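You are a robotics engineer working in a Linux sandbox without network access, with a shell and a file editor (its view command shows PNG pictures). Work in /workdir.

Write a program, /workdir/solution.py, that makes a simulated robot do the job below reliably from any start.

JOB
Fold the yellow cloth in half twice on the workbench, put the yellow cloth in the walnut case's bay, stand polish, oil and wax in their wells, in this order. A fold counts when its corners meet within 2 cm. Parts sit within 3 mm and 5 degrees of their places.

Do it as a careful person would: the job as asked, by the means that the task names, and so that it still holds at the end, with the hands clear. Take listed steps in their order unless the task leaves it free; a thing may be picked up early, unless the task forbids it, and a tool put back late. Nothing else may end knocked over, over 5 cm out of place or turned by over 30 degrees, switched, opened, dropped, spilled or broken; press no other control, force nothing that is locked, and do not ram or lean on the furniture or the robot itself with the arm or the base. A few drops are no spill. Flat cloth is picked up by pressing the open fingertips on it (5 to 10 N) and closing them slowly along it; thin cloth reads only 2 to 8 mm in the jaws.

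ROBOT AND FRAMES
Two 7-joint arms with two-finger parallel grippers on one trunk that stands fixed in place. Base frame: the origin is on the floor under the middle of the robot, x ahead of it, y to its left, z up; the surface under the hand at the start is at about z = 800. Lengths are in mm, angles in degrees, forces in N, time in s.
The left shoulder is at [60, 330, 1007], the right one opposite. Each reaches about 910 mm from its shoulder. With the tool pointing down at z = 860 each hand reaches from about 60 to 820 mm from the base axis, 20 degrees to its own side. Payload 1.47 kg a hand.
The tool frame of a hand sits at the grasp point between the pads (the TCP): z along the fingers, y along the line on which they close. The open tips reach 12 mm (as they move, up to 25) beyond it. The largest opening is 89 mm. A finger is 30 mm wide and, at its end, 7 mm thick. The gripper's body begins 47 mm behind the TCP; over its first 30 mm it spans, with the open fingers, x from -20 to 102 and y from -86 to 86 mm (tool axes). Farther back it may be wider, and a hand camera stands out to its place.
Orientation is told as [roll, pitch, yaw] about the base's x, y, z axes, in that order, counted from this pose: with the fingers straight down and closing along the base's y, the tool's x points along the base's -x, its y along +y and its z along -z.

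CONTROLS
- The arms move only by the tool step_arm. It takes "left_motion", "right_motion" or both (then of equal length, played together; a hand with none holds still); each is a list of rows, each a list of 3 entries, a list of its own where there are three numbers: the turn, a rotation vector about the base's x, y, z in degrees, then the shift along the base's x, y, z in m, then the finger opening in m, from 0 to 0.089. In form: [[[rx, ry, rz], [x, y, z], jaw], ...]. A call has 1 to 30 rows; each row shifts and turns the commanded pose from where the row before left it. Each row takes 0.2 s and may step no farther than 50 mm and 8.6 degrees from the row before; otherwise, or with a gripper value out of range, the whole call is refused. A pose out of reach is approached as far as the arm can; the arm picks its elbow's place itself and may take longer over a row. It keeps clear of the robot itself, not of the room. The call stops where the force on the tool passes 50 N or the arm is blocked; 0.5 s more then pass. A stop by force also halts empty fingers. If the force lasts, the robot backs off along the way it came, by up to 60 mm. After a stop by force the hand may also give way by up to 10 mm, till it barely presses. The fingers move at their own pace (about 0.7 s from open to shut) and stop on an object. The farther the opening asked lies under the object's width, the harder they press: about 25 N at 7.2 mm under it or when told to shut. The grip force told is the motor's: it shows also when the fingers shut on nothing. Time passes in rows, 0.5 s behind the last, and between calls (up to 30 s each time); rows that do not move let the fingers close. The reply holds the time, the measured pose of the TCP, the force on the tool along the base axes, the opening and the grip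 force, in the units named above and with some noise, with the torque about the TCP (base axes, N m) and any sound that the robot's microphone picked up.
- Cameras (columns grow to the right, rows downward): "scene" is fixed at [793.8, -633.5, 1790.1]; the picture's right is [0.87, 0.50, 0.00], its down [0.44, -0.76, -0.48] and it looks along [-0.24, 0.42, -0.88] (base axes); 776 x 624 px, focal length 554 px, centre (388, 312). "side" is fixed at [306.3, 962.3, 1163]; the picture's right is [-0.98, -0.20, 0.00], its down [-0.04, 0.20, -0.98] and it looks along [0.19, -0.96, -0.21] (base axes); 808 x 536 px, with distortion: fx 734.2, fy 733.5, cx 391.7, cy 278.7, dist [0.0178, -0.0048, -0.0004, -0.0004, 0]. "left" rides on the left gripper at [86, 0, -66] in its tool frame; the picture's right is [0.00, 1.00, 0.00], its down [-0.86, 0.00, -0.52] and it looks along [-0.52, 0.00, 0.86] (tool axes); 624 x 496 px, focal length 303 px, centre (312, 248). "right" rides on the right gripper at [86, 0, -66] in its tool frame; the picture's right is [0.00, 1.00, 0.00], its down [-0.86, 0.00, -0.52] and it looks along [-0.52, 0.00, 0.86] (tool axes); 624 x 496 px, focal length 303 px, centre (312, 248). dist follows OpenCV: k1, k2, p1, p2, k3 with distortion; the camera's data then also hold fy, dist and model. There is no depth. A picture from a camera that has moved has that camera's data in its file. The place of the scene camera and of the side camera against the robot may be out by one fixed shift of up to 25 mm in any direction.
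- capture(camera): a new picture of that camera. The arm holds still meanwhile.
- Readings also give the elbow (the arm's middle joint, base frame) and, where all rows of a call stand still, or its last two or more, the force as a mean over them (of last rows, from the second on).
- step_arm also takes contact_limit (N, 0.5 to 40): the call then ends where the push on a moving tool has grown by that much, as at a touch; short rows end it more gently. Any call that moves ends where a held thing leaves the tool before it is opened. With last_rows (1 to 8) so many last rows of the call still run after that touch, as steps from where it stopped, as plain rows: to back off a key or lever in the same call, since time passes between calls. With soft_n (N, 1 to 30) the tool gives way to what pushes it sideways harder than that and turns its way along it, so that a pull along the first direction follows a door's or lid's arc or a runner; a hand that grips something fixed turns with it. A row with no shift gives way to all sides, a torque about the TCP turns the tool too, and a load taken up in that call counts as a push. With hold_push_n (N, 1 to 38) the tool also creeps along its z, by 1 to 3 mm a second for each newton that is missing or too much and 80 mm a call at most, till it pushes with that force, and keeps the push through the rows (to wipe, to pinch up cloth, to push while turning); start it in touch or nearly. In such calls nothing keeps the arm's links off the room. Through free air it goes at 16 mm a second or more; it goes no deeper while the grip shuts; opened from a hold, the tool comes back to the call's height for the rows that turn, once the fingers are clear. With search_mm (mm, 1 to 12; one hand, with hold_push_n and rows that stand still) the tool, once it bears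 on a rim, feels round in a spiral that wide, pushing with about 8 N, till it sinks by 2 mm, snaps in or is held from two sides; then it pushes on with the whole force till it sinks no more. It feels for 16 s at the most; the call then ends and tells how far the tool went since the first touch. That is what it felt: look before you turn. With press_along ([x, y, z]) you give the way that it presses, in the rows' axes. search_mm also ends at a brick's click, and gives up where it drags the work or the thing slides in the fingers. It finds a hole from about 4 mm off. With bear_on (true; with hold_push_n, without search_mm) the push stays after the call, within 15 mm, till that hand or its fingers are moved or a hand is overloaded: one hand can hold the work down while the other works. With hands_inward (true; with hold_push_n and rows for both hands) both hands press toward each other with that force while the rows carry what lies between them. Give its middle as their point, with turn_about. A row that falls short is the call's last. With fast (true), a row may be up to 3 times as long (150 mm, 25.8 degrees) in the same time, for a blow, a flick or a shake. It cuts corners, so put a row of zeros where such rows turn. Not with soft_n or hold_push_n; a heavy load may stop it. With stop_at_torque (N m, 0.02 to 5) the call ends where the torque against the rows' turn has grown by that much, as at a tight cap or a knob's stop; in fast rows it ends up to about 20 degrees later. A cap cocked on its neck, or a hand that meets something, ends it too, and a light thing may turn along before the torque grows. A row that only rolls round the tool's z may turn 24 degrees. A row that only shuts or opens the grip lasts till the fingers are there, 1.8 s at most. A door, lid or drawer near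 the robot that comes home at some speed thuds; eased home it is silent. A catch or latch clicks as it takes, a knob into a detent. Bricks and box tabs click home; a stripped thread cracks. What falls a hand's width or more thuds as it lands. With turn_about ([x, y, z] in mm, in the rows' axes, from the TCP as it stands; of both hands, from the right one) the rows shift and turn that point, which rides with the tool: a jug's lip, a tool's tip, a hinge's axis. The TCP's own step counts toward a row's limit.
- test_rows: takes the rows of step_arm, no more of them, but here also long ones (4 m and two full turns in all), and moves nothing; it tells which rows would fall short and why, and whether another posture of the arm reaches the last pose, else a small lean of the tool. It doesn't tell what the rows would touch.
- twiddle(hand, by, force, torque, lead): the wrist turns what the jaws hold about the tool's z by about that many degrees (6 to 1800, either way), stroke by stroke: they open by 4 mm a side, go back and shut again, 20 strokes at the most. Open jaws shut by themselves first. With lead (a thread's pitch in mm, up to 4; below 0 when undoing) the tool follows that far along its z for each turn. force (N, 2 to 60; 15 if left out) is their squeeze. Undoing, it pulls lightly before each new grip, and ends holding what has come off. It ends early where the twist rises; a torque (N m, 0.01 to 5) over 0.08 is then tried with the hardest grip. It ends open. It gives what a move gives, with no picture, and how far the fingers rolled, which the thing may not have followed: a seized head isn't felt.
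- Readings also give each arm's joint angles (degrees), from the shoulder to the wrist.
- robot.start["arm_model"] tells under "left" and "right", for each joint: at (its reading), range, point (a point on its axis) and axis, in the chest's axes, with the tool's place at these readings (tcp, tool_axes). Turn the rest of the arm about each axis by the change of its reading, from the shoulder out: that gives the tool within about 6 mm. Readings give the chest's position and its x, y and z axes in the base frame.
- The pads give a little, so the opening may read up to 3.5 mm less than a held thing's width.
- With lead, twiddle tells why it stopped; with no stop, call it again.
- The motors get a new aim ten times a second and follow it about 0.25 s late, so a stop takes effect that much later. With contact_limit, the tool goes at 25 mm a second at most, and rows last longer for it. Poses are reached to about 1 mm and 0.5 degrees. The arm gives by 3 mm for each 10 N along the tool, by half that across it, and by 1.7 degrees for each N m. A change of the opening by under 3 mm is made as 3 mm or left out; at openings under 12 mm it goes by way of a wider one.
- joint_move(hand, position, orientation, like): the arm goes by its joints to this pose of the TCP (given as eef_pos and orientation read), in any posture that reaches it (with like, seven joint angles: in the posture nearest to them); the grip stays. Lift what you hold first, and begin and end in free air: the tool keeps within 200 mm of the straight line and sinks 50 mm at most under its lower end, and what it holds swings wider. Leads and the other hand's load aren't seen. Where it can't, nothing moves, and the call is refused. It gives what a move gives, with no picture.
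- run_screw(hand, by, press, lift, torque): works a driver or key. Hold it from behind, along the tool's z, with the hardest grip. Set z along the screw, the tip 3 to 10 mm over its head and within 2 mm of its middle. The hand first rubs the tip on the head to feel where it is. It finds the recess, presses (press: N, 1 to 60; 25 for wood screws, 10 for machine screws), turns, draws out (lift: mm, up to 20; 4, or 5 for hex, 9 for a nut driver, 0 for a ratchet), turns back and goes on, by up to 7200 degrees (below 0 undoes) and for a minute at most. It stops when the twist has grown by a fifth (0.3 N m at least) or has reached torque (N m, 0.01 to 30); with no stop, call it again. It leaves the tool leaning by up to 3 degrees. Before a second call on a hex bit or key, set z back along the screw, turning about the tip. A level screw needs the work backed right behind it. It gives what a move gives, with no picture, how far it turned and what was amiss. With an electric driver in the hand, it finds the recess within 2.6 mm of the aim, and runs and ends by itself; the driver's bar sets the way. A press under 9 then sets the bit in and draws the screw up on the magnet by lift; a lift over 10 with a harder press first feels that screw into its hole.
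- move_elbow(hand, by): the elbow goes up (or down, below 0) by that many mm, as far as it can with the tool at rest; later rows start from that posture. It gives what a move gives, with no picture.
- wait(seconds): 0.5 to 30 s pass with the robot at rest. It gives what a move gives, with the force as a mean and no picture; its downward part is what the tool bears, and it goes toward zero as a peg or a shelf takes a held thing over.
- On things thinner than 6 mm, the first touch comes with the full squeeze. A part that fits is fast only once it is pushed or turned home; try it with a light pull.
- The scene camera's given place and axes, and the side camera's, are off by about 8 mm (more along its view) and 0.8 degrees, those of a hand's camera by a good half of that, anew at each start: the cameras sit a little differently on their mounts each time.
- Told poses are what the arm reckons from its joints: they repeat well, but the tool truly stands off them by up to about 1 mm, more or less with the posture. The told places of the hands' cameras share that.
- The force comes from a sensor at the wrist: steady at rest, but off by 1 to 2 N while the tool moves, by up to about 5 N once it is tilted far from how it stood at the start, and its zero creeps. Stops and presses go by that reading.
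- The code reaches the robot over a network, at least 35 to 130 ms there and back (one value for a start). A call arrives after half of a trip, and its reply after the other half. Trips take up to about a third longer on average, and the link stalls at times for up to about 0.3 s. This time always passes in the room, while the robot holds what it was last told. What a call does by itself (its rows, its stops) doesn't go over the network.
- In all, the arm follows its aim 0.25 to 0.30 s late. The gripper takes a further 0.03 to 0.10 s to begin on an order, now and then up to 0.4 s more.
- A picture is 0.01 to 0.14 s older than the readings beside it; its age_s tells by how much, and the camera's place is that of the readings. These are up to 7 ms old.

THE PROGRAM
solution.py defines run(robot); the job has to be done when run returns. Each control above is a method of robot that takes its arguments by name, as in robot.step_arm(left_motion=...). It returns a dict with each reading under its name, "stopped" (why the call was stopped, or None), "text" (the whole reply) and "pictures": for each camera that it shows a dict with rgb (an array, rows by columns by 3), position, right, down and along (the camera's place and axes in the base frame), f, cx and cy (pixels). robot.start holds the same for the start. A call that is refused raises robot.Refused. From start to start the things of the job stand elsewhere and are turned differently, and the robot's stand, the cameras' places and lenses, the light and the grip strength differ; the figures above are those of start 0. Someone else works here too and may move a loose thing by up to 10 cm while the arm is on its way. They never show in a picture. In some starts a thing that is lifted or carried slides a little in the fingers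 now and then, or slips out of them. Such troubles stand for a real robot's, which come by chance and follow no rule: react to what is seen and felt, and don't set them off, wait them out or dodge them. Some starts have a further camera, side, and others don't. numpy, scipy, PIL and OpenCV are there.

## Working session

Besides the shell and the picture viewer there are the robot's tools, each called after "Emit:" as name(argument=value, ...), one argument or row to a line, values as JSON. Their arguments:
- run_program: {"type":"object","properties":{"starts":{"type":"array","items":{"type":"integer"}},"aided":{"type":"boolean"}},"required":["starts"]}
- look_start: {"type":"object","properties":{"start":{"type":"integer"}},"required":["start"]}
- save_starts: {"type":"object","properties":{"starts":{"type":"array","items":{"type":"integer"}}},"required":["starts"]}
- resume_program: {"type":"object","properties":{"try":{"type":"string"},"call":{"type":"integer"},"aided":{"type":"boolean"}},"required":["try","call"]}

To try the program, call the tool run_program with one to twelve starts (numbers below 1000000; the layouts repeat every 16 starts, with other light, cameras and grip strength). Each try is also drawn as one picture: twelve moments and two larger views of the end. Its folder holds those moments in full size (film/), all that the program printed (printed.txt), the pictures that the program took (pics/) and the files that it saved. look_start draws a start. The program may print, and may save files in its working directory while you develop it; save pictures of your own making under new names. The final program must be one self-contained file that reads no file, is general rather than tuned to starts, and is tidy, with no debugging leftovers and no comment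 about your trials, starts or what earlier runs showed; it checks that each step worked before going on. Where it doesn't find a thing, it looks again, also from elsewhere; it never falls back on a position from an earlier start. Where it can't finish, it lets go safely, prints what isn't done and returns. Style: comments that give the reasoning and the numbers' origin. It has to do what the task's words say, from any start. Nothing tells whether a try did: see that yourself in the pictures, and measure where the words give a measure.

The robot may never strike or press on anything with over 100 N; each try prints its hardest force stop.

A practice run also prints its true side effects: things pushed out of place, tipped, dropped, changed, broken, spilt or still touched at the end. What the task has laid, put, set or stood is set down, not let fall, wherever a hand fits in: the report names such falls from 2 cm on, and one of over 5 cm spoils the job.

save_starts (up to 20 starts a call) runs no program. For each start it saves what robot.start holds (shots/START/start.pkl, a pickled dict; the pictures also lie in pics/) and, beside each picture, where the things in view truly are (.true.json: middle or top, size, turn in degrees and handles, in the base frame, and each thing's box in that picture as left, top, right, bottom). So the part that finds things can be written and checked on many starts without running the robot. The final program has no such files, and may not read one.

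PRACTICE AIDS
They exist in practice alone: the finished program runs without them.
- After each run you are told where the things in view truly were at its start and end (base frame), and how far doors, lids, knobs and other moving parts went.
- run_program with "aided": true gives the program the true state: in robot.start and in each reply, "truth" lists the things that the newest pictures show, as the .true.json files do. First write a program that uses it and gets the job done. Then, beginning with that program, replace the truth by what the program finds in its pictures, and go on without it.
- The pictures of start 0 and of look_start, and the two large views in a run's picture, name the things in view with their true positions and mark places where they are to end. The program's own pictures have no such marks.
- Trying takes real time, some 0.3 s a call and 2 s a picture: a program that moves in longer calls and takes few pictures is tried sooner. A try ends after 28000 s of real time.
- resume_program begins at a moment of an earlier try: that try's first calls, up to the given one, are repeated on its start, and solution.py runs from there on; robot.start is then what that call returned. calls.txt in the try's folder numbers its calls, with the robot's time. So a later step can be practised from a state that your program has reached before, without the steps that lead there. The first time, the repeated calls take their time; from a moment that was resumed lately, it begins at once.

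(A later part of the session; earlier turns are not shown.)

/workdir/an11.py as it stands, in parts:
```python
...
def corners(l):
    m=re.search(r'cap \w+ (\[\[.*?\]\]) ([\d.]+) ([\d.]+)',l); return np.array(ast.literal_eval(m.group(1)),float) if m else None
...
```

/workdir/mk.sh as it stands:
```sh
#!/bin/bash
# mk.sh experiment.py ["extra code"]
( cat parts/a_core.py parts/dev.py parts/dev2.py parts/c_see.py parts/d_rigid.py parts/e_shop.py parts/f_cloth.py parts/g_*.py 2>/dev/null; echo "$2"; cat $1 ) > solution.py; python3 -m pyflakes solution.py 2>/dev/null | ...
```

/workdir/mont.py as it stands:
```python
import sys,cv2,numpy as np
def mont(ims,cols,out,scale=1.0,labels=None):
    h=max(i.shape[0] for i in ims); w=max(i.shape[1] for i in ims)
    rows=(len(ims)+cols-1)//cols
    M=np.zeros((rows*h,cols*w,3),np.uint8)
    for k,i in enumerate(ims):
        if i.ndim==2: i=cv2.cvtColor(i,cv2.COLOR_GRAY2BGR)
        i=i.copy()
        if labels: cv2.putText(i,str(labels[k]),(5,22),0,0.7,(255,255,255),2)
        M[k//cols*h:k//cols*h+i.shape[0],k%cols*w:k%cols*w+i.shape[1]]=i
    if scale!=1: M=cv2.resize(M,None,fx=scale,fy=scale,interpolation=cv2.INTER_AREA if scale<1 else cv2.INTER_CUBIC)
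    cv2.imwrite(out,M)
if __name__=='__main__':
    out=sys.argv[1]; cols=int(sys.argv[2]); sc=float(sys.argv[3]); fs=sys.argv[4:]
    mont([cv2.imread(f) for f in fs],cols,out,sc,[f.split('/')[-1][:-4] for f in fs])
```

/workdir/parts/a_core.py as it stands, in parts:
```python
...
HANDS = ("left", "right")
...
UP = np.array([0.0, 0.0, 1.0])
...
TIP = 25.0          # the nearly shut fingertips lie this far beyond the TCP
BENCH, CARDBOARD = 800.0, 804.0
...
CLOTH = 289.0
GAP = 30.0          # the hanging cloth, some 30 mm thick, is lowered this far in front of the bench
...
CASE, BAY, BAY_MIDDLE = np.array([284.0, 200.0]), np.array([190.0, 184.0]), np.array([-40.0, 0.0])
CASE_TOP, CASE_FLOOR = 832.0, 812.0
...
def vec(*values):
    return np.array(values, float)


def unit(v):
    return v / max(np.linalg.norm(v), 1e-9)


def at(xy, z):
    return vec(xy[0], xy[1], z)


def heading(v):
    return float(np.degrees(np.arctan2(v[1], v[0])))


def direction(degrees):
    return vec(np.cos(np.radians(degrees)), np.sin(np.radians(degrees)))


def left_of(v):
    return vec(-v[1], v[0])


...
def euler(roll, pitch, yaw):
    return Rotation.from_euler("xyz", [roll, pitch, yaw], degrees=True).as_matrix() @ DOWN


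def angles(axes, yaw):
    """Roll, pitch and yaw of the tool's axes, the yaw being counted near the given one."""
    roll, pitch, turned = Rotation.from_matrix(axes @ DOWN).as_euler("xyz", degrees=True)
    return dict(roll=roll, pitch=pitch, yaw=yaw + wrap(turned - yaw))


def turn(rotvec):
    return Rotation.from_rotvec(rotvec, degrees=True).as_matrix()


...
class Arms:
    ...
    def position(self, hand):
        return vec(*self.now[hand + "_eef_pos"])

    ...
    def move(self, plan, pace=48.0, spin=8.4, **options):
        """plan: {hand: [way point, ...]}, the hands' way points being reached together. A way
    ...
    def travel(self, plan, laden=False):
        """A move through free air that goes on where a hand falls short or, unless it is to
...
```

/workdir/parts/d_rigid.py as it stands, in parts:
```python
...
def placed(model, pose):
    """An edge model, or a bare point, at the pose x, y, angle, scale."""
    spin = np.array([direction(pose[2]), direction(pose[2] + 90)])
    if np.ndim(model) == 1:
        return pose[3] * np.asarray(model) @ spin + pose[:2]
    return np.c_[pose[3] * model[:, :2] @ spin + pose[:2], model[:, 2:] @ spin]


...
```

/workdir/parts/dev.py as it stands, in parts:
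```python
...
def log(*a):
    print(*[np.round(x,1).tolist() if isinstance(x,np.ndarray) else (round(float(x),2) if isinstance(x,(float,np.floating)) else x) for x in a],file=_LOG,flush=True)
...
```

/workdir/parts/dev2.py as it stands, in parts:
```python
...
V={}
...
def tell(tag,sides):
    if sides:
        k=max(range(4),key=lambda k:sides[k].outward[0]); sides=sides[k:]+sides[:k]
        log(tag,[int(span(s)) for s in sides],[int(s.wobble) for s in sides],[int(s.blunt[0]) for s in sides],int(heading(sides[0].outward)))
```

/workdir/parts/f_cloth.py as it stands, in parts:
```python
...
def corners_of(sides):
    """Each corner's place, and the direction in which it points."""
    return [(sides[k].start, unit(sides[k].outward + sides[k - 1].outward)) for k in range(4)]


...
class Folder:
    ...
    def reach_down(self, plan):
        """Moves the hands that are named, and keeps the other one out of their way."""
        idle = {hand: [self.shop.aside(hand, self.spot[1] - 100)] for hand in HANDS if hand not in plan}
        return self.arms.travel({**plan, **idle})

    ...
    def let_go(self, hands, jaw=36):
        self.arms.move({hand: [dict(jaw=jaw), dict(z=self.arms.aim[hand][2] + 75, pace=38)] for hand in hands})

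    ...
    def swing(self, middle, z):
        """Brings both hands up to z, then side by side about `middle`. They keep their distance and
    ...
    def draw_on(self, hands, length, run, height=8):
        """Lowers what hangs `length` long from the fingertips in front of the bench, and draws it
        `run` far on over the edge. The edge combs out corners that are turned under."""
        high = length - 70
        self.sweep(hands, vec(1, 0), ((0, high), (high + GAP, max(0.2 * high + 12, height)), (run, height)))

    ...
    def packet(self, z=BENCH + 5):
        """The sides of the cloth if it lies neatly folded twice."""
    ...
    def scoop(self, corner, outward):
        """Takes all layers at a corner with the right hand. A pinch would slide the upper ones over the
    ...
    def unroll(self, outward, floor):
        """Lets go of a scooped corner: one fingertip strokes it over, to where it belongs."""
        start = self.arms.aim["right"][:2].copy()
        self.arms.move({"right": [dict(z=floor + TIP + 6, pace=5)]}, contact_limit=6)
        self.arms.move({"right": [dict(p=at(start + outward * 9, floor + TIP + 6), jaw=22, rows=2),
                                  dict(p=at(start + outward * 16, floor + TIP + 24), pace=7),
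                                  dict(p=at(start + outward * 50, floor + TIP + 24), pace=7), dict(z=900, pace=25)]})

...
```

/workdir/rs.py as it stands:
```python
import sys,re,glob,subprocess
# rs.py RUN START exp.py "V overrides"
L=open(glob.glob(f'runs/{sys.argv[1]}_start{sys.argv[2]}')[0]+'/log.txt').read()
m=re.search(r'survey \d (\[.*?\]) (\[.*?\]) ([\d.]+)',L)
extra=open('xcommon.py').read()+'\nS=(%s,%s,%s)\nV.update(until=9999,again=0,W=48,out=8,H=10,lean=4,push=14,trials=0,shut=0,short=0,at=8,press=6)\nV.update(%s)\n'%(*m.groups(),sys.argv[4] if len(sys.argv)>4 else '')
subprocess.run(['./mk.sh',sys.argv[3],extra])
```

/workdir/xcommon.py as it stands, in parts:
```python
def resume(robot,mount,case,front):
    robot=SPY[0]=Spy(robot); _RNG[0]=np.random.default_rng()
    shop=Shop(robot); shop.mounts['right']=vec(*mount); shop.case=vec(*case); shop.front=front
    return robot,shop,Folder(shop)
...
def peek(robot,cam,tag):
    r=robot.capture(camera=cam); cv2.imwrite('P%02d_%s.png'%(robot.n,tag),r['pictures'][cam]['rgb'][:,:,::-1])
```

View /workdir/v/a.png

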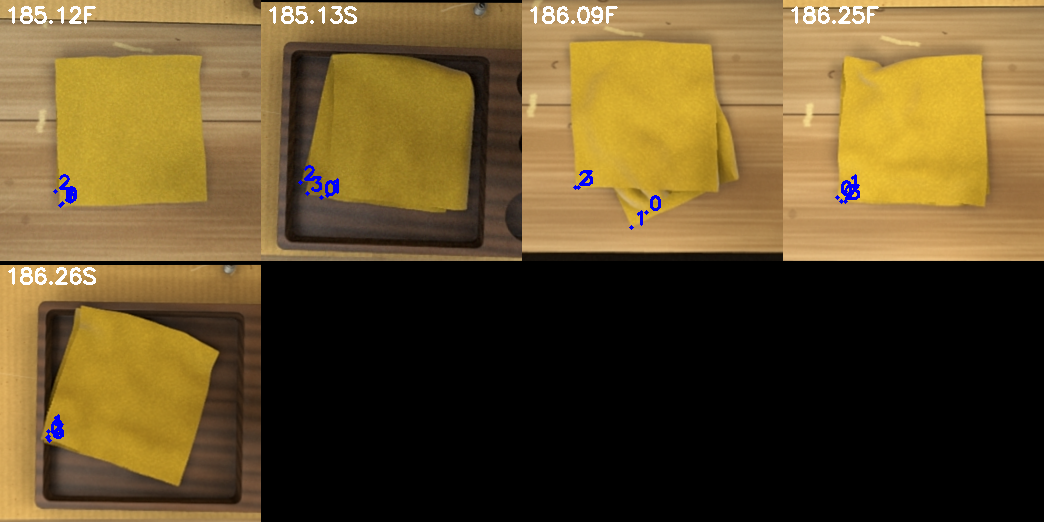

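```bash
cd /workdir && cat xcommon.py; grep -n -B6 -m1 "^M2" runs/050_start194/log.txt | cut -c1-150; grep -A12 "^CARRY" runs/050_start186/log.txt | cut -c1-170
cat > x8.py <<'E'
def run(robot):
    robot,shop,f=resume(robot,*S); arms=f.arms
    f.place=vec(S[2]+100,20); log(V)
    sides=f.sides(400); tell('seen1',sides)
    O,C=((s.start+s.end)/2 for s in sides[::2]); u=unit(O-C); yaw=180+heading(u)
    B=robot.corners(); plan={}; P={}
    for hand,lean,spot in (('left',V['lc'],C-u*V['out']),('right',-V['lo'],O-u*V['ri'])):
        axes=turn(at(-left_of(u)*lean,0))@euler(0,0,yaw)
        p=P[hand]=at(spot,800)-23*axes[:,2]+15*axes[:,0]*np.sign(lean)
        plan[hand]=[dict(angles(axes,yaw),p=p+UP*60,jaw=V['jw']),dict(p=p-axes[:,2]*8,pace=25)]
    log('TRY',f.reach_down(plan),P['left'],P['right'])
    arms.move({h:[dict(rows=7)] for h in HANDS},hold_push_n=5)
    z0=arms.position('left')[2]
    arms.move({'left':[dict(z=z0+5,rows=2)]})
    arms.sent['left']=(arms.position('left'),arms.axes('left')); arms.aim['left'][:3]=arms.position('left')
    arms.move({'left':[dict(p=at(P['left'],z0+V['h']),rows=2),dict(p=at(P['left'][:2]+u*(V['out']+V['inset']),z0+V['h']),pace=4)]})
    peek(robot,'left','slid')
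    arms.move({h:[dict(rows=5)] for h in HANDS},hold_push_n=V['push'])
    arms.move({h:[dict(jaw=0,rows=2)] for h in HANDS},hold_push_n=V['push'])
    arms.move({h:[dict(z=880,pace=15)] for h in HANDS}); peek(robot,'left','up')
    A=robot.corners(); moved=np.abs(A[:,1]-B[:,1]); log('moved',moved)
    if V.get('only'):
        arms.move({h:[dict(z=990,pace=40)] for h in HANDS}); peek(robot,'scene','hang'); return
    f.swing(vec(shop.front-GAP,40),985); peek(robot,'scene','hang')
    f.draw_on(HANDS,130,GAP+195,12); f.let_go(HANDS); f.place=vec(shop.front+130,40); f.packet()
E
```

```text
def resume(robot,mount,case,front):
    robot=SPY[0]=Spy(robot); _RNG[0]=np.random.default_rng()
    shop=Shop(robot); shop.mounts['right']=vec(*mount); shop.case=vec(*case); shop.front=front
    return robot,shop,Folder(shop)
S137=([0.8, 1.3, 1.0, 0.2, -0.1, -0.3],[657.9, -361.6, -91.7, 1.0],302.0)
def peek(robot,cam,tag):
    r=robot.capture(camera=cam); cv2.imwrite('P%02d_%s.png'%(robot.n,tag),r['pictures'][cam]['rgb'][:,:,::-1])

91-#69 t=159.4(6s) l[447.8, 131.9, 907.8] [0, 0, -90] F[-0.2, 0.1, 0.1] w36.0 g0| r[449.2, -120.2, 907.6] [0, 0, 90] F[0.3, 0.4, 0.0] w36.4 g0| 
92-FOLD1
93-#70 t=162.4(3s) l[329.2, 335.6, 1079.7] [0, 0, -90] F[-0.3, -0.5, 0.1] w36.0 g0| r[326.2, 6.3, 1117.8] [0, 18, 180] F[-0.9, -0.6, -1.4] w88.4 g0| 
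94-#71 cap right [[318, -144, 802], [319, -140, 801], [320, 158, 801], [317, 151, 801]] 0.51 813.0
95-  dist 10:4 32:7
96-seen1 [288, 142, 298, 143] [4, 0, 1, 0] [1, 2, 4, 5] 0
97:M2 {'v_': '4.5,19'}
CARRY
#306 t=725.9(6s) l[330.0, 306.4, 1079.8] [0, 0, 89] F[0.2, -0.6, 0.2] w36.0 g0| r[400.3, -67.3, 833.1] [-2, 0, -130] F[-0.5, 0.3, -0.2] w47.7 g0| 
#307 t=728.3(20s) r[401.6, -66.7, 823.8] [-2, 0, -130] F[-3.7, -4.2, 14.3] w48.8 g3| 
#308 t=735.3(90s) r[386.6, -51.0, 826.5] [-2, 0, -130] F[1.7, -2.0, 14.6] w4.5 g9| 
#309 t=736.5(21s) r[383.3, -52.9, 849.1] [-3, 0, -130] F[-0.6, 0.6, 0.2] w4.5 g9| 
#310 t=742.0(94s) r[621.3, -288.1, 862.3] [0, 0, -135] F[-0.4, 0.2, -0.1] w3.2 g28| 
#311 t=743.4(22s) r[621.3, -288.2, 844.0] [0, 0, -135] F[-0.3, 0.4, 1.3] w3.2 g28| 
#312 t=746.4(16s) r[657.0, -324.3, 900.7] [0, 0, -135] F[-0.3, 0.3, -0.2] w22.1 g0| 
#313 t=748.4(3s) l[329.7, 198.9, 1079.6] [0, 0, 89] F[0.1, -0.7, 0.2] w36.0 g0| r[508.8, -349.7, 1094.3] [0, 17, 180] F[-0.4, 0.0, 0.5] w88.8 g0| 
#314 cap right [[545, -146, 837], [551, -147, 832], [546, -147, 835], [542, -148, 834]] 0.25 840.0
  case 0.89 [574.9, -282.3, -90.9, 1.0]
STOWED
#315 t=750.0(2s) l[329.7, 199.6, 1079.7] [0, 0, 89] F[0.3, -0.8, -0.1] w36.0 g0| r[509.3, -238.7, 1050.2] [0, 17, -180] F[-0.3, -0.2, 0.3] w88.8 g0| 
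```

```bash
cd /workdir && python3 rs.py 050 194 x8.py "lc=25,lo=15,out=11,ri=8,jw=32,h=2,inset=3,push=10"
```

```text
(no output)
```

Emit:
resume_program(
  try="050_start194",
  call=70,
  aided=true,
)

```text
start 194: the program ran to its end; ended at 191 s after 17 calls; force stops 0; side effects: none; picture: runs/051_start194/film.png
truly, at the start (base frame, mm): yellow cloth middle [652.0, 329.0, 820.0], its own corners [[688.0, 338.0, 801.0], [626.0, 420.0, 801.0], [705.0, 352.0, 801.0], [667.0, 214.0, 805.0]], 21% lying open; workbench top [510.0, 20.0, 802.0], turned -90.0 degrees; walnut case's bay top [622.0, -185.0, 812.0], turned -91.0 degrees; walnut case middle [621.0, -225.0, 818.0], turned -91.0 degrees; guitar polish bottle middle [691.0, -420.0, 854.0], turned -87.0 degrees; fretboard oil bottle middle [616.0, -419.0, 846.0], turned -84.0 degrees; fret wax tin middle [541.0, -418.0, 822.0], turned -91.0 degrees; drill chuck middle [700.0, -750.0, 1132.0], turned to -0.2 degrees (shut 0.0, open 360.0); plywood board middle [678.0, -751.0, 977.0], turned -91.0 degrees; drill quill middle [700.0, -750.0, 1240.0], slid to 48.6 (shut 0.0, open 60.0); grip mat middle [685.0, -765.0, 972.0], its own corners [[552.0, -560.0, 972.0], [552.0, -961.0, 972.0], [760.0, -974.0, 972.0], [850.0, -560.0, 972.0]], 100% lying open; drill press table middle [695.0, -757.0, 954.0], slid to 0.0 (shut 0.0, open 40.0)
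truly, at the end (base frame, mm): yellow cloth middle [394.0, 39.0, 804.0], its own corners [[325.0, 115.0, 803.0], [323.0, 113.0, 802.0], [323.0, 105.0, 801.0], [341.0, 112.0, 801.0]], 26% lying open; workbench top [510.0, 20.0, 802.0], turned -90.0 degrees; walnut case's bay top [622.0, -185.0, 812.0], turned -91.0 degrees; walnut case middle [621.0, -225.0, 818.0], turned -91.0 degrees; guitar polish bottle middle [691.0, -420.0, 854.0], turned -87.0 degrees; fretboard oil bottle middle [616.0, -419.0, 846.0], turned -84.0 degrees; fret wax tin middle [541.0, -418.0, 822.0], turned -91.0 degrees; vise jaw middle [258.0, 630.0, 858.0], slid to 80.0 (shut 0.0, open 90.0); vise handle middle [171.0, 630.0, 840.0], turned to 7200.0 degrees (shut 0.0, open 8100.0)
truly, parts that move: drill chuck turns from 0 (shut) to 360 (open) degrees: -0.2 at the start, -0.2 to -0.2 on the way, -0.2 at the end; drill quill slides from 0 (shut) to 60 (open) mm: 48.6 at the start, 48.6 to 48.6 on the way, 48.6 at the end; drill press table slides from 0 (shut) to 40 (open) mm: 0 at the start, 0 to 0 on the way, 0 at the end; left bench drawer slides from 0 (shut) to 340 (open) mm: 0 at the start, 0 to 0 on the way, 0 at the end; right bench drawer slides from 0 (shut) to 340 (open) mm: 0 at the start, 0 to 0 on the way, 0 at the end; vise jaw slides from 0 (shut) to 90 (open) mm: 80 at the start, 80 to 80 on the way, 80 at the end; vise handle turns from 0 (shut) to 8100 (open) degrees: 7200 at the start, 7200 to 7200 on the way, 7200 at the end
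```

```bash
cd /workdir; cut -c1-180 runs/051*/log.txt; python3 mont.py v/a.png 2 0.8 runs/051*/P*.png runs/051*/L01.png
```

```text
{'until': 9999, 'again': 0, 'W': 48, 'out': 11, 'H': 10, 'lean': 4, 'push': 10, 'trials': 0, 'shut': 0, 'short': 0, 'at': 8, 'press': 6, 'lc': 25, 'lo': 15, 'ri': 8, 'jw': 32, 'h':
#1 t=163.3(1s) l[330.1, 350.0, 1079.5] [0, 0, -90] F[-0.5, 0.2, 0.1] w36.0 g0| r[290.6, 19.9, 1115.5] [0, 17, 180] F[-0.9, -0.4, -1.2] w88.4 g0| 
#2 cap right [[318, -144, 802], [319, -140, 801], [320, 158, 801], [317, 151, 801]] 0.51 813.0
  dist 10:4 32:7
seen1 [288, 143, 298, 144] [3, 1, 1, 1] [2, 2, 4, 5] 0
#3 t=167.3(6s) l[304.7, 4.5, 834.1] [0, 25, -179] F[-0.1, -0.1, 0.2] w33.1 g0| r[445.6, 6.5, 833.2] [0, -15, -179] F[1.0, 0.3, 0.5] w32.0 g0| 
TRY True [308.5, 4.7, 827.2] [442.9, 6.7, 826.1]
#4 t=169.8(12s) l[308.3, 4.2, 828.6] [0, 25, -179] F[-0.9, 1.4, 3.7] w32.0 g0| r[444.4, 6.8, 829.0] [0, -15, -179] F[0.3, -0.4, 5.1] w32.0 g0| 
#5 t=170.8(4s) l[308.2, 4.2, 836.2] [0, 25, -179] F[-0.3, 0.3, 0.2] w32.0 g0| 
#6 t=172.7(8s) l[322.4, 5.5, 830.9] [0, 25, -179] F[-0.1, 0.0, 0.0] w32.0 g0| 
#7 cap left [[318, -143, 802], [319, -140, 801], [320, 158, 801], [317, 151, 801]] 0.51 811.0
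#8 t=174.3(9s) l[324.5, 3.4, 829.7] [0, 25, -180] F[-0.6, 1.1, 8.7] w32.0 g0| r[444.5, 8.1, 828.4] [0, -15, -179] F[-0.7, -0.8, 10.3] w32.4 g1| 
#9 t=176.3(14s) l[325.6, 3.2, 829.4] [0, 25, -179] F[-1.3, 1.5, 10.7] w2.0 g27| r[444.7, 9.5, 829.0] [0, -15, -179] F[1.1, 1.9, 10.3] w2.3 g28| 
#10 t=177.8(12s) l[324.1, 5.2, 882.9] [0, 25, -179] F[-0.8, 0.3, -0.1] w2.0 g27| r[442.5, 6.8, 878.1] [0, -15, -179] F[0.9, 0.4, 0.6] w2.3 g28| 
#11 cap left [[311, -104, 802], [313, -104, 801], [312, 115, 801], [311, 108, 801]] 0.38 875.0
moved [40.0, 36.0, 43.0, 43.0]
#12 t=182.0(31s) l[224.0, 99.5, 984.9] [0, 25, 90] F[-0.3, -0.1, 0.2] w2.0 g28| r[224.3, -19.9, 985.3] [0, -15, 90] F[-0.2, -0.3, -1.1] w2.3 g28| 
#13 cap scene [[204, 109, 831], [230, 106, 823], [230, 102, 821], [233, 104, 841]] 0.08 977.0
#14 t=185.7(34s) l[449.5, 99.4, 837.3] [0, 25, 90] F[-0.5, -0.2, 0.6] w2.0 g27| r[451.0, -19.8, 838.7] [0, -15, 90] F[-1.0, 0.6, 2.1] w2.3 g28| 
#15 t=187.3(8s) l[448.9, 99.5, 911.9] [0, 25, 90] F[-0.2, -0.1, 0.0] w36.0 g0| r[448.9, -19.3, 912.9] [0, -15, 90] F[-0.4, -0.4, -1.1] w35.6 g0| 
#16 t=191.1(5s) l[330.6, 370.7, 1079.5] [0, 0, 90] F[-0.3, 0.0, 0.0] w36.0 g0| r[321.0, 38.4, 1038.1] [0, 17, 180] F[-1.0, 0.0, -1.1] w88.8 g0| 
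#17 cap right [[325, 115, 803], [323, 113, 802], [323, 105, 801], [341, 112, 801]] 0.26 824.0
  dist 10:3 20:10 21:8 30:16 31:18 32:19
seen2 [141, 147, 152, 148] [4, 2, 1, 1] [10, 4, 3, 6] -2
```

View /workdir/v/a.png

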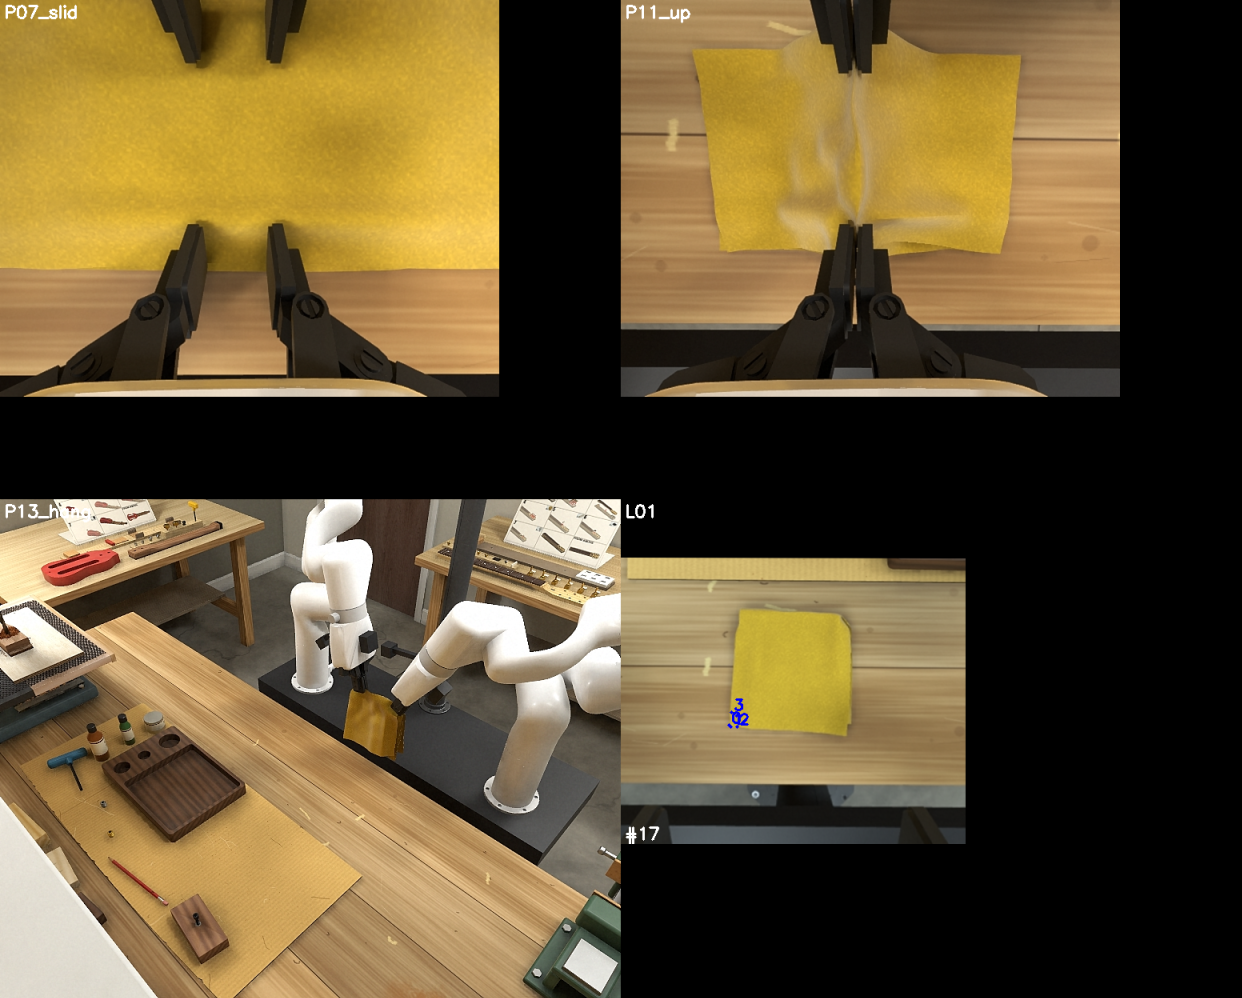

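```bash
cd /workdir && cat > x9c.py <<'E'
def note(robot,tag,cam='scene'):
    peek(robot,cam,tag); C=robot.corners(); log('NOTE',tag,'G%d'%np.linalg.norm(C[:,None]-C,axis=2).max(),(C-C.mean(0)*[1,1,0]-[0,0,800]).round().astype(int).tolist())
def m2(robot,shop,f):
    arms=f.arms
    f.place=vec(S[2]+100,20)
    sides=f.sides(400); tell('seen1',sides)
    O,C=((s.start+s.end)/2 for s in sides[::2]); u=unit(O-C); yaw=180+heading(u)
    plan={}; P={}
    for hand,lean,spot in (('left',V['lc'],C-u*V['out']),('right',-V['lo'],O-u*V['ri'])):
        axes=turn(at(-left_of(u)*lean,0))@euler(0,0,yaw)
        p=P[hand]=at(spot,800)-23*axes[:,2]+15*axes[:,0]*np.sign(lean)
        plan[hand]=[dict(angles(axes,yaw),p=p+UP*60,jaw=V['jw']),dict(p=p-axes[:,2]*8,pace=25)]
    f.reach_down(plan)
    arms.move({h:[dict(rows=7)] for h in HANDS},hold_push_n=5)
    z0=arms.position('left')[2]
    arms.move({'left':[dict(z=z0+5,rows=2)]})
    arms.sent['left']=(arms.position('left'),arms.axes('left')); arms.aim['left'][:3]=arms.position('left')
    arms.move({'left':[dict(p=at(P['left'],z0+V['h']),rows=2),dict(p=at(P['left'][:2]+u*(V['out']+V['inset']),z0+V['h']),pace=4)]})
    arms.move({h:[dict(rows=5)] for h in HANDS},hold_push_n=V['push'])
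    arms.move({h:[dict(jaw=0,rows=2)] for h in HANDS},hold_push_n=V['push'])
    arms.move({h:[dict(z=880,pace=15)] for h in HANDS})
    bay=placed(BAY_MIDDLE,shop.case); y=bay[1]+bay[0]-(shop.front+215)+CLOTH/4+V.get('dy',0)
    f.swing(vec(shop.front-GAP,np.clip(y,-90,120)),985); note(robot,'hang')
    plan={}
    for h in HANDS:
        a=arms.aim[h]; ax=euler(*a[3:6]); tip=a[:2]+TIP*ax[:2,2]; pts=[dict(rows=2)]
        for s,H,th in ((0,60,0),(90,max(24,V['H']+5),V['th']*0.7),(V['run'],V['H'],V['th'])):
            n=turn(vec(0,th,0))@ax
            pts.append(dict(angles(n,a[5]),p=at(tip+vec(s,0),BENCH+H)-TIP*n[:,2],pace=28))
        plan[h]=pts
    arms.travel(plan); note(robot,'drawn')
    arms.move({h:[dict(jaw=24),dict(p=arms.aim[h][:3]+vec(45,0,25),pace=20),dict(z=930,pace=35)] for h in HANDS})
    f.place=vec(shop.front+130,np.clip(y,-90,120)); s=f.packet(); note(robot,'packet','right'); return s
def stow(robot,shop,f,sides):
    arms=f.arms
    corner,lead=corners_of(sides)[0]
    f.scoop(corner,lead); note(robot,'scooped')
    case,start=shop.case,arms.aim['right'][:2].copy()
    goal,last=placed(BAY_MIDDLE+49,case),direction(case[2]+45); along=unit(goal-start); Z=V['Z']
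    arms.travel({'right':[dict(z=846,roll=0,pitch=0),dict(p=at(start+along*30,868),pace=15),dict(p=at(start+along*120,Z),yaw=270+heading(along),pace=18)]}); note(robot,'d120')
    arms.travel({'right':[dict(p=at(goal-last*100,Z),pace=18)]}); note(robot,'g-100')
    arms.travel({'right':[dict(p=at(goal-last*40,(Z+868)/2),pace=18),dict(p=at(goal,862),yaw=270+heading(last),pace=10)]}); note(robot,'goal')
    f.unroll(last,CASE_FLOOR); f.place=placed(BAY_MIDDLE,case); f.packet(CASE_FLOOR+6); note(robot,'bay','right')
E
cat x9c.py > x9.py; cat >> x9.py <<'E'
def run(robot):
    robot,shop,f=resume(robot,*S); log(V)
    m2(robot,shop,f)
    if V.get('Z'): stow(robot,shop,f,f.sides(320))
E
python3 rs.py 050 194 x9.py "lc=25,lo=15,out=11,ri=8,jw=32,h=2,inset=1.5,push=8,th=45,H=32,run=205,Z=868"
```

```text
(no output)
```

Emit:
resume_program(
  try="050_start194",
  call=70,
  aided=true,
)

```text
start 194: the program ran to its end; ended at 224 s after 36 calls; force stops 0; side effects: none; picture: runs/052_start194/film.png
truly, at the start (base frame, mm): yellow cloth middle [652.0, 329.0, 820.0], its own corners [[688.0, 338.0, 801.0], [626.0, 420.0, 801.0], [705.0, 352.0, 801.0], [667.0, 214.0, 805.0]], 21% lying open; workbench top [510.0, 20.0, 802.0], turned -90.0 degrees; walnut case's bay top [622.0, -185.0, 812.0], turned -91.0 degrees; walnut case middle [621.0, -225.0, 818.0], turned -91.0 degrees; guitar polish bottle middle [691.0, -420.0, 854.0], turned -87.0 degrees; fretboard oil bottle middle [616.0, -419.0, 846.0], turned -84.0 degrees; fret wax tin middle [541.0, -418.0, 822.0], turned -91.0 degrees; drill chuck middle [700.0, -750.0, 1132.0], turned to -0.2 degrees (shut 0.0, open 360.0); plywood board middle [678.0, -751.0, 977.0], turned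 -91.0 degrees; drill quill middle [700.0, -750.0, 1240.0], slid to 48.6 (shut 0.0, open 60.0); grip mat middle [685.0, -765.0, 972.0], its own corners [[552.0, -560.0, 972.0], [552.0, -961.0, 972.0], [760.0, -974.0, 972.0], [850.0, -560.0, 972.0]], 100% lying open; drill press table middle [695.0, -757.0, 954.0], slid to 0.0 (shut 0.0, open 40.0)
truly, at the end (base frame, mm): yellow cloth middle [616.0, -186.0, 818.0], its own corners [[565.0, -106.0, 814.0], [537.0, -122.0, 813.0], [537.0, -124.0, 812.0], [561.0, -106.0, 812.0]], 27% lying open; workbench top [510.0, 20.0, 802.0], turned -90.0 degrees; walnut case's bay top [622.0, -185.0, 812.0], turned -91.0 degrees; walnut case middle [621.0, -225.0, 818.0], turned -91.0 degrees; guitar polish bottle middle [691.0, -420.0, 854.0], turned -87.0 degrees; fretboard oil bottle middle [616.0, -419.0, 846.0], turned -84.0 degrees; fret wax tin middle [541.0, -418.0, 822.0], turned -91.0 degrees; cardboard sheet middle [683.0, -145.0, 802.0], turned -90.0 degrees; steel threaded insert middle [768.0, -277.0, 810.0], turned -71.0 degrees; brass threaded insert middle [800.0, -192.0, 810.0], turned -71.0 degrees; pencil middle [821.0, -57.0, 808.0], turned -83.0 degrees; long hex key middle [767.0, -412.0, 814.0], turned -13.0 degrees; black neck bolt middle [799.0, 113.0, 840.0], turned -99.0 degrees; maple offcut middle [925.0, -185.0, 809.0], turned -97.0 degrees; mahogany trial block middle [799.0, 113.0, 818.0], turned -99.0 degrees
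truly, parts that move: drill chuck turns from 0 (shut) to 360 (open) degrees: -0.2 at the start, -0.2 to -0.2 on the way, -0.2 at the end; drill quill slides from 0 (shut) to 60 (open) mm: 48.6 at the start, 48.6 to 48.6 on the way, 48.6 at the end; drill press table slides from 0 (shut) to 40 (open) mm: 0 at the start, 0 to 0 on the way, 0 at the end; vise jaw slides from 0 (shut) to 90 (open) mm: 80 at the start, 80 to 80 on the way, 80 at the end; vise handle turns from 0 (shut) to 8100 (open) degrees: 7200 at the start, 7200 to 7200 on the way, 7200 at the end
```

```bash
cd /workdir; grep -v " cap \|dist\|^{" runs/052*/log.txt | cut -c1-150 | sed -n '7,60p'; cat > crop.py <<'E'
import sys,glob,cv2,mont
d=glob.glob('runs/%s_*'%sys.argv[1])[0]; ims=[];lab=[]
for f in sorted(glob.glob(d+'/P*.png')):
    im=cv2.imread(f)
    if im.shape[1]==776: x,y=int(sys.argv[2]),int(sys.argv[3]); im=cv2.resize(im[y:y+200,x:x+250],None,fx=1.6,fy=1.6,interpolation=cv2.INTER_CUBIC)
    else: im=im[30:350,112:512]
    ims.append(im); lab.append(f.split('/')[-1][:-4])
mont.mont(ims,4,'v/a.png',1.0,lab)
E
python3 crop.py 052 230 210
```

```text
#7 t=175.1(8s) l[322.9, 3.5, 829.8] [0, 25, -179] F[-0.4, -0.6, 5.4] w32.4 g0| r[444.2, 7.0, 828.8] [0, -15, -179] F[0.4, -0.2, 7.4] w32.0 g1| 
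#8 t=177.7(20s) l[324.0, 3.6, 829.7] [0, 26, -179] F[1.5, 1.3, 8.1] w2.0 g28| r[443.8, 8.2, 829.0] [0, -15, -179] F[-0.4, 0.5, 8.4] w2.0 g28| 
#9 t=179.1(11s) l[322.7, 4.5, 881.7] [0, 25, -179] F[0.4, 0.1, 0.0] w2.0 g28| r[442.5, 6.0, 879.9] [0, -15, -179] F[0.3, 0.2, 0.8] w2.0 g28| 
#10 t=183.1(30s) l[224.5, 98.3, 984.8] [0, 25, 90] F[-0.1, -0.5, -0.2] w2.0 g28| r[224.9, -21.7, 984.4] [0, -15, 90] F[0.2, 0.7, -1.0] w2.0 g28| 
NOTE hang G29 [[-19, -2, 28], [3, 0, 22], [6, 4, 22], [9, -2, 37]]
#12 t=187.6(35s) l[444.7, 98.7, 847.5] [48, 17, 108] F[-0.4, -0.5, -0.1] w2.0 g27| r[446.3, -21.4, 849.0] [46, -11, 79] F[2.6, 0.8, 1.3] w2.0 g28| 
NOTE drawn G51 [[4, 23, 1], [-19, 9, 1], [-13, -22, 1], [29, -10, 1]]
#14 t=189.9(9s) l[489.1, 97.7, 930.2] [48, 17, 108] F[-0.1, -0.4, -0.2] w24.1 g0| r[491.4, -21.4, 930.2] [46, -11, 79] F[2.4, 0.9, 1.5] w24.1 g0| 
#15 t=193.5(4s) l[328.5, 368.2, 1079.0] [0, 0, 108] F[-0.5, 0.0, -0.1] w24.1 g0| r[323.0, 38.1, 1035.2] [0, 17, -180] F[-0.6, 0.0, -1.5] w88.8 g0| 
seen2 [141, 169, 147, 148] [3, 3, 1, 1] [13, 1, 16, 2] 0
REJECT
NOTE packet G51 [[2, 23, 1], [-20, 8, 1], [-12, -22, 1], [30, -9, 1]]
ELBOW left [-118.9, 171.0, 213.2]
#18 t=195.4(2s) l[329.5, 368.2, 1079.8] [0, 0, 108] F[-0.1, -0.4, 0.2] w24.1 g0| 
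ELBOW now [-150.0, 32.9, 255.0]
#19 t=196.2(1s) l[329.0, 357.8, 1079.7] [0, 0, 108] F[-0.2, 0.0, 0.2] w24.1 g0| r[298.8, 28.9, 1036.0] [0, 17, 180] F[-0.9, -0.5, -1.4] w88.8 g0| 
#21 t=198.7(5s) l[328.9, 361.5, 1079.8] [0, 0, 108] F[-0.2, -0.1, 0.1] w24.1 g0| r[438.0, -31.3, 833.9] [-2, 0, -134] F[0.2, 0.2, 0.3] w48.0 g0| 
#22 t=201.2(14s) r[438.5, -29.1, 824.3] [-3, 0, -134] F[-2.8, -1.1, 13.1] w49.1 g3| 
#23 t=208.2(41s) r[426.3, -14.3, 827.5] [-2, 0, -134] F[2.5, -2.5, 14.0] w3.2 g6| 
#24 t=209.4(7s) r[421.6, -15.1, 847.6] [-2, 0, -134] F[0.1, -0.1, -0.1] w2.3 g5| 
NOTE scooped G49 [[6, 21, 1], [-18, 8, 1], [-14, -19, 1], [28, -10, 1]]
#26 t=211.9(13s) r[511.5, -94.8, 867.0] [0, 0, -131] F[-0.1, -0.1, -0.4] w2.3 g5| 
NOTE d120 G47 [[5, 20, 1], [-18, 6, 1], [-15, -18, 1], [27, -8, 1]]
#28 t=214.0(16s) r[600.2, -161.7, 868.3] [0, 0, -131] F[-0.1, 0.0, -0.1] w2.3 g4| 
NOTE g-100 G45 [[11, 12, 4], [-18, -2, 1], [-19, -8, 1], [26, -2, 1]]
#30 t=216.5(18s) r[669.7, -233.7, 862.0] [0, 0, -136] F[0.0, -0.1, -0.5] w2.3 g4| 
NOTE goal G31 [[14, 8, 14], [-13, -6, 14], [-13, -10, 13], [11, 8, 12]]
#32 t=218.0(9s) r[669.3, -234.2, 842.6] [0, 0, -136] F[-0.2, 0.1, 0.6] w2.3 g4| 
#33 t=221.0(17s) r[703.8, -270.5, 899.6] [0, 0, -136] F[0.1, 0.0, -0.5] w21.6 g0| 
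#34 t=223.6(4s) l[329.5, 200.9, 1080.2] [0, 0, 108] F[-0.2, 0.0, 0.2] w24.1 g0| r[558.3, -184.2, 1049.2] [0, 17, -180] F[-0.7, 0.1, -0.9] w88.8 g0| 
seen2 [145, 165, 147, 155] [7, 2, 4, 2] [18, 3, 18, 6] -4
REJECT
NOTE bay G33 [[15, 8, 14], [-13, -8, 13], [-13, -10, 12], [11, 8, 12]]
```

View /workdir/v/a.png

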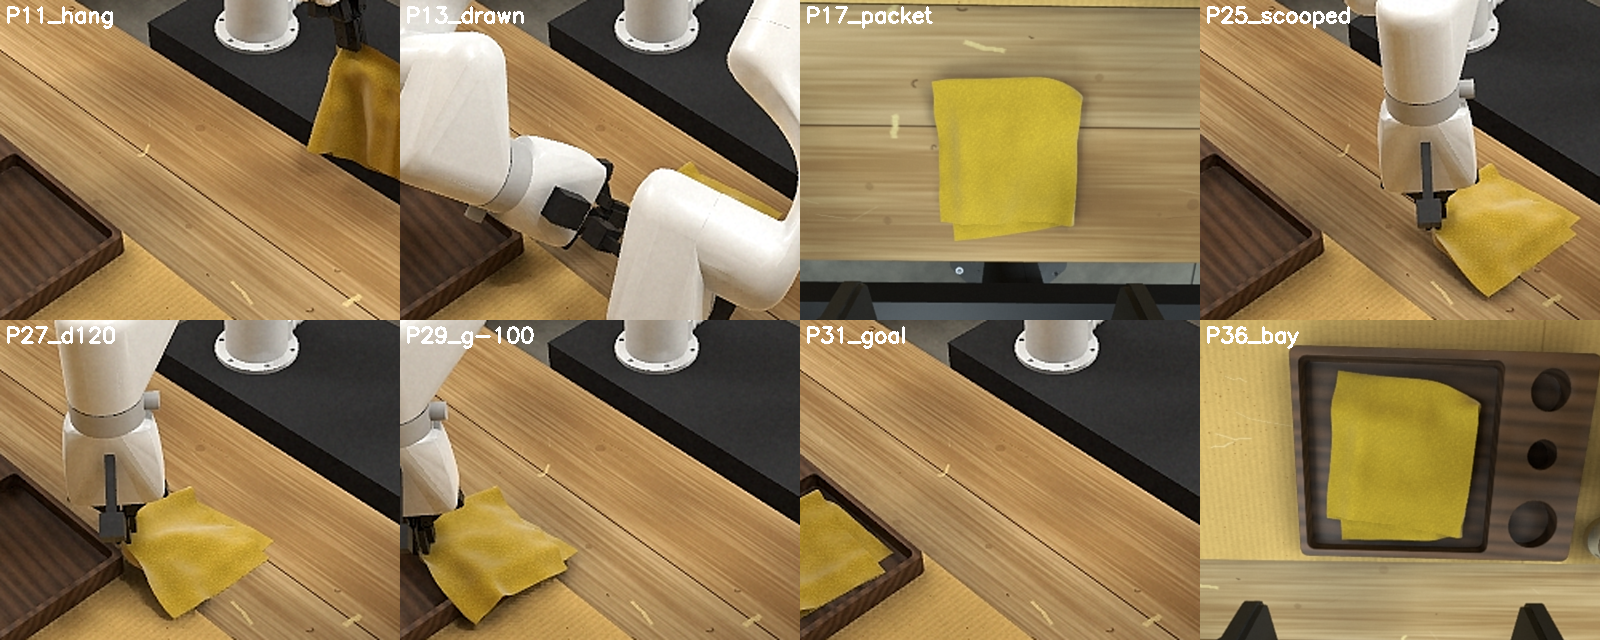

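```bash
cd /workdir && python3 - <<'E'
s=open('x9c.py').read()
s=s.replace("arms.move({h:[dict(jaw=0,rows=2)] for h in HANDS},hold_push_n=V['push'])","arms.move({h:[dict(jaw=V['jl'] if h=='left' else V.get('jr',0),rows=2)] for h in HANDS},hold_push_n=V['push'])")
s=s.replace("    arms.move({h:[dict(z=880,pace=15)] for h in HANDS})\n","    arms.move({h:[dict(z=880,pace=15)] for h in HANDS}); note(robot,'up','left')\n")
s=s.replace("    arms.move({h:[dict(jaw=24),dict(p=arms.aim[h][:3]+vec(45,0,25),pace=20),dict(z=930,pace=35)] for h in HANDS})\n","    f.let_go(HANDS)\n")
open('x9c.py','w').write(s)
E
cat x9c.py > x9.py; cat >> x9.py <<'E'
def run(robot):
    robot,shop,f=resume(robot,*S); log(V)
    m2(robot,shop,f)
    if V.get('Z'): stow(robot,shop,f,f.sides(320))
E
cat > q.sh <<'E'
for n in "$@"; do R=$(ls -d runs/${n}_*); head -1 $R/log.txt | sed "s/.*press.: 6,//; s/'//g"; grep -B1 -E "^NOTE|seen2" $R/log.txt | grep -E "^NOTE|seen2" | cut -c1-120;  grep -E "^#(8|9|11) " $R/log.txt | sed 's/l\[[^]]*\] \[[^]]*\]//; s/r\[[^]]*\] \[[^]]*\]//' ; done; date
E
python3 rs.py 050 194 x9.py "lc=25,lo=15,out=11,ri=8,jw=32,h=2,inset=3,push=8,th=0,H=10,run=225,jl=5"
```

```text
(no output)
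```

Emit:
resume_program(
  try="050_start194",
  call=70,
  aided=true,
)

```text
start 194: the program ran to its end; ended at 191 s after 18 calls; force stops 0; side effects: none; picture: runs/053_start194/film.png
truly, at the start (base frame, mm): yellow cloth middle [652.0, 329.0, 820.0], its own corners [[688.0, 338.0, 801.0], [626.0, 420.0, 801.0], [705.0, 352.0, 801.0], [667.0, 214.0, 805.0]], 21% lying open; workbench top [510.0, 20.0, 802.0], turned -90.0 degrees; walnut case's bay top [622.0, -185.0, 812.0], turned -91.0 degrees; walnut case middle [621.0, -225.0, 818.0], turned -91.0 degrees; guitar polish bottle middle [691.0, -420.0, 854.0], turned -87.0 degrees; fretboard oil bottle middle [616.0, -419.0, 846.0], turned -84.0 degrees; fret wax tin middle [541.0, -418.0, 822.0], turned -91.0 degrees; drill chuck middle [700.0, -750.0, 1132.0], turned to -0.2 degrees (shut 0.0, open 360.0); plywood board middle [678.0, -751.0, 977.0], turned -91.0 degrees; drill quill middle [700.0, -750.0, 1240.0], slid to 48.6 (shut 0.0, open 60.0); grip mat middle [685.0, -765.0, 972.0], its own corners [[552.0, -560.0, 972.0], [552.0, -961.0, 972.0], [760.0, -974.0, 972.0], [850.0, -560.0, 972.0]], 100% lying open; drill press table middle [695.0, -757.0, 954.0], slid to 0.0 (shut 0.0, open 40.0)
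truly, at the end (base frame, mm): yellow cloth middle [380.0, 13.0, 804.0], its own corners [[291.0, 65.0, 802.0], [290.0, 63.0, 801.0], [292.0, 47.0, 802.0], [295.0, 48.0, 801.0]], 26% lying open; workbench top [510.0, 20.0, 802.0], turned -90.0 degrees; walnut case's bay top [622.0, -185.0, 812.0], turned -91.0 degrees; walnut case middle [621.0, -225.0, 818.0], turned -91.0 degrees; guitar polish bottle middle [691.0, -420.0, 854.0], turned -87.0 degrees; fretboard oil bottle middle [616.0, -419.0, 846.0], turned -84.0 degrees; fret wax tin middle [541.0, -418.0, 822.0], turned -91.0 degrees; vise jaw middle [258.0, 630.0, 858.0], slid to 80.0 (shut 0.0, open 90.0); vise handle middle [171.0, 630.0, 840.0], turned to 7200.0 degrees (shut 0.0, open 8100.0)
truly, parts that move: drill chuck turns from 0 (shut) to 360 (open) degrees: -0.2 at the start, -0.2 to -0.2 on the way, -0.2 at the end; drill quill slides from 0 (shut) to 60 (open) mm: 48.6 at the start, 48.6 to 48.6 on the way, 48.6 at the end; drill press table slides from 0 (shut) to 40 (open) mm: 0 at the start, 0 to 0 on the way, 0 at the end; vise jaw slides from 0 (shut) to 90 (open) mm: 80 at the start, 80 to 80 on the way, 80 at the end; vise handle turns from 0 (shut) to 8100 (open) degrees: 7200 at the start, 7200 to 7200 on the way, 7200 at the end
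```

```bash
cd /workdir && ./q.sh 053; python3 - <<'E'
import cv2,glob,mont
ims=[]
for r in ('051','053'):
    f=glob.glob('runs/%s*/P*up.png'%r)[0]; im=cv2.imread(f); ims.append(cv2.resize(im[200:400,190:430],None,fx=3,fy=3,interpolation=cv2.INTER_CUBIC))
mont.mont(ims,2,'v/a.png',1.0,['051','053'])
E
```

```text
 lc: 25, lo: 15, ri: 8, jw: 32, h: 2, inset: 3, th: 0, run: 225, jl: 5}
NOTE up G235 [[-1, -117, 2], [-1, -114, 1], [1, 118, 1], [0, 112, 1]]
NOTE hang G22 [[-8, 8, 1], [0, 5, 1], [4, -10, 1], [4, -4, 2]]
NOTE drawn G18 [[0, 10, 3], [-2, 7, 1], [0, -8, 2], [2, -8, 1]]
seen2 [145, 143, 160, 143] [10, 1, 1, 4] [15, 4, 3, 13] 16
NOTE packet G18 [[-1, 9, 2], [-2, 7, 1], [0, -9, 2], [3, -8, 1]]
#8 t=176.9(14s)  F[-0.7, 1.5, 8.3] w5.6 g2|  F[1.2, 0.6, 7.4] w2.3 g28| 
#9 t=178.3(8s)  F[-0.2, -0.3, 0.0] w4.8 g0|  F[0.5, 0.0, 0.2] w2.3 g28| 
#11 t=182.4(32s)  F[-0.2, -0.2, 0.0] w4.8 g0|  F[-0.3, 0.2, -1.2] w2.3 g28| 
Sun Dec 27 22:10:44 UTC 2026
```

View /workdir/v/a.png

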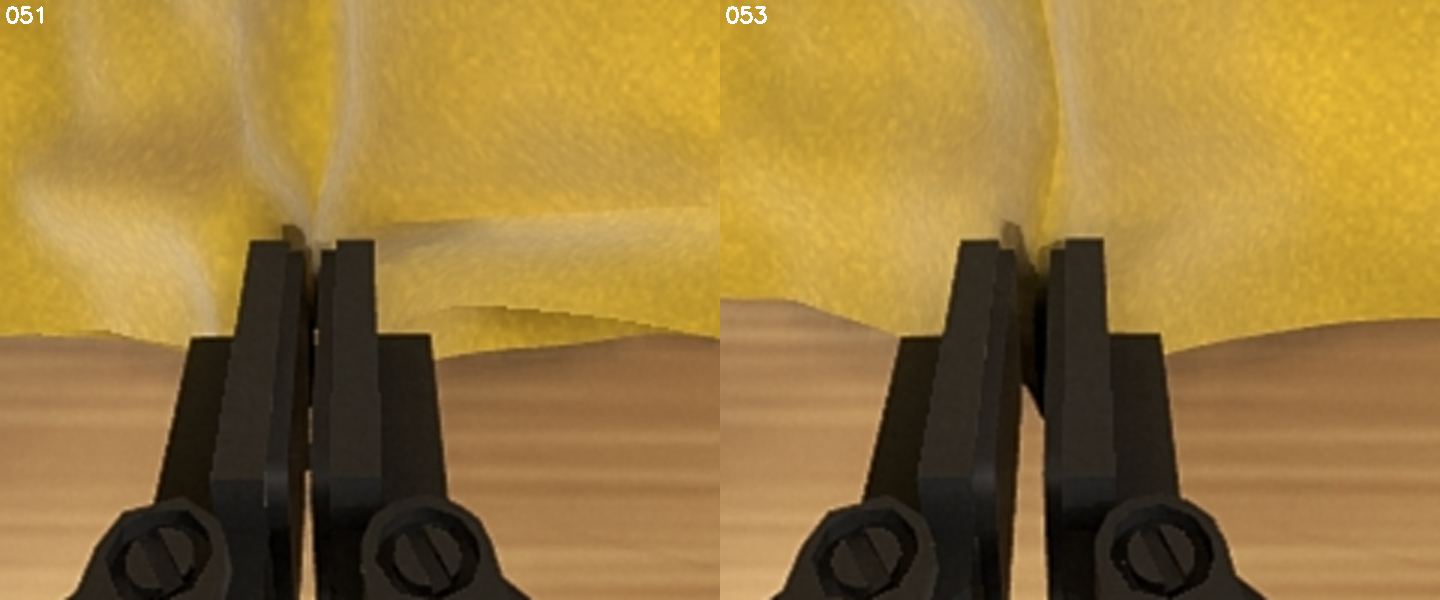

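```bash
cd /workdir && python3 crop.py 053 300 130; grep -E "^#1[0-6] " runs/053*/log.txt | cut -c1-200; ls runs/053*/film
```

```text
#10 cap left [[320, -111, 802], [320, -108, 801], [322, 124, 801], [321, 118, 801]] 0.4 869.0
#11 t=182.4(32s) l[224.5, 98.2, 983.8] [0, 25, 90] F[-0.2, -0.2, 0.0] w4.8 g0| r[223.9, -21.1, 984.4] [0, -15, 90] F[-0.3, 0.2, -1.2] w2.3 g28| 
#12 cap scene [[265, 26, 801], [274, 23, 801], [278, 8, 801], [277, 14, 802]] 0.1 971.0
#13 t=186.2(25s) l[449.4, 98.0, 831.7] [0, 25, 90] F[-0.3, 0.0, 0.2] w4.8 g0| r[450.0, -21.2, 834.5] [0, -15, 90] F[-0.9, 0.3, -0.1] w2.3 g28| 
#14 cap scene [[296, 67, 803], [294, 64, 801], [296, 49, 802], [298, 49, 801]] 0.25 821.0
#15 t=188.0(9s) l[450.0, 98.8, 907.3] [0, 25, 90] F[0.1, 0.3, 0.2] w35.6 g0| r[449.7, -21.4, 908.3] [0, -15, 90] F[-0.3, -0.2, -1.1] w36.4 g0| 
#16 t=191.0(4s) l[330.7, 367.9, 1079.1] [0, 0, 90] F[-0.4, -0.1, 0.0] w35.6 g0| r[320.7, 39.0, 1036.5] [0, 17, -180] F[-0.7, -0.3, -1.3] w88.8 g0| 
00_159s.png
01_159s.png
02_168s.png
03_168s.png
04_178s.png
05_178s.png
06_182s.png
07_182s.png
08_186s.png
09_186s.png
10_191s.png
11_191s.png
```

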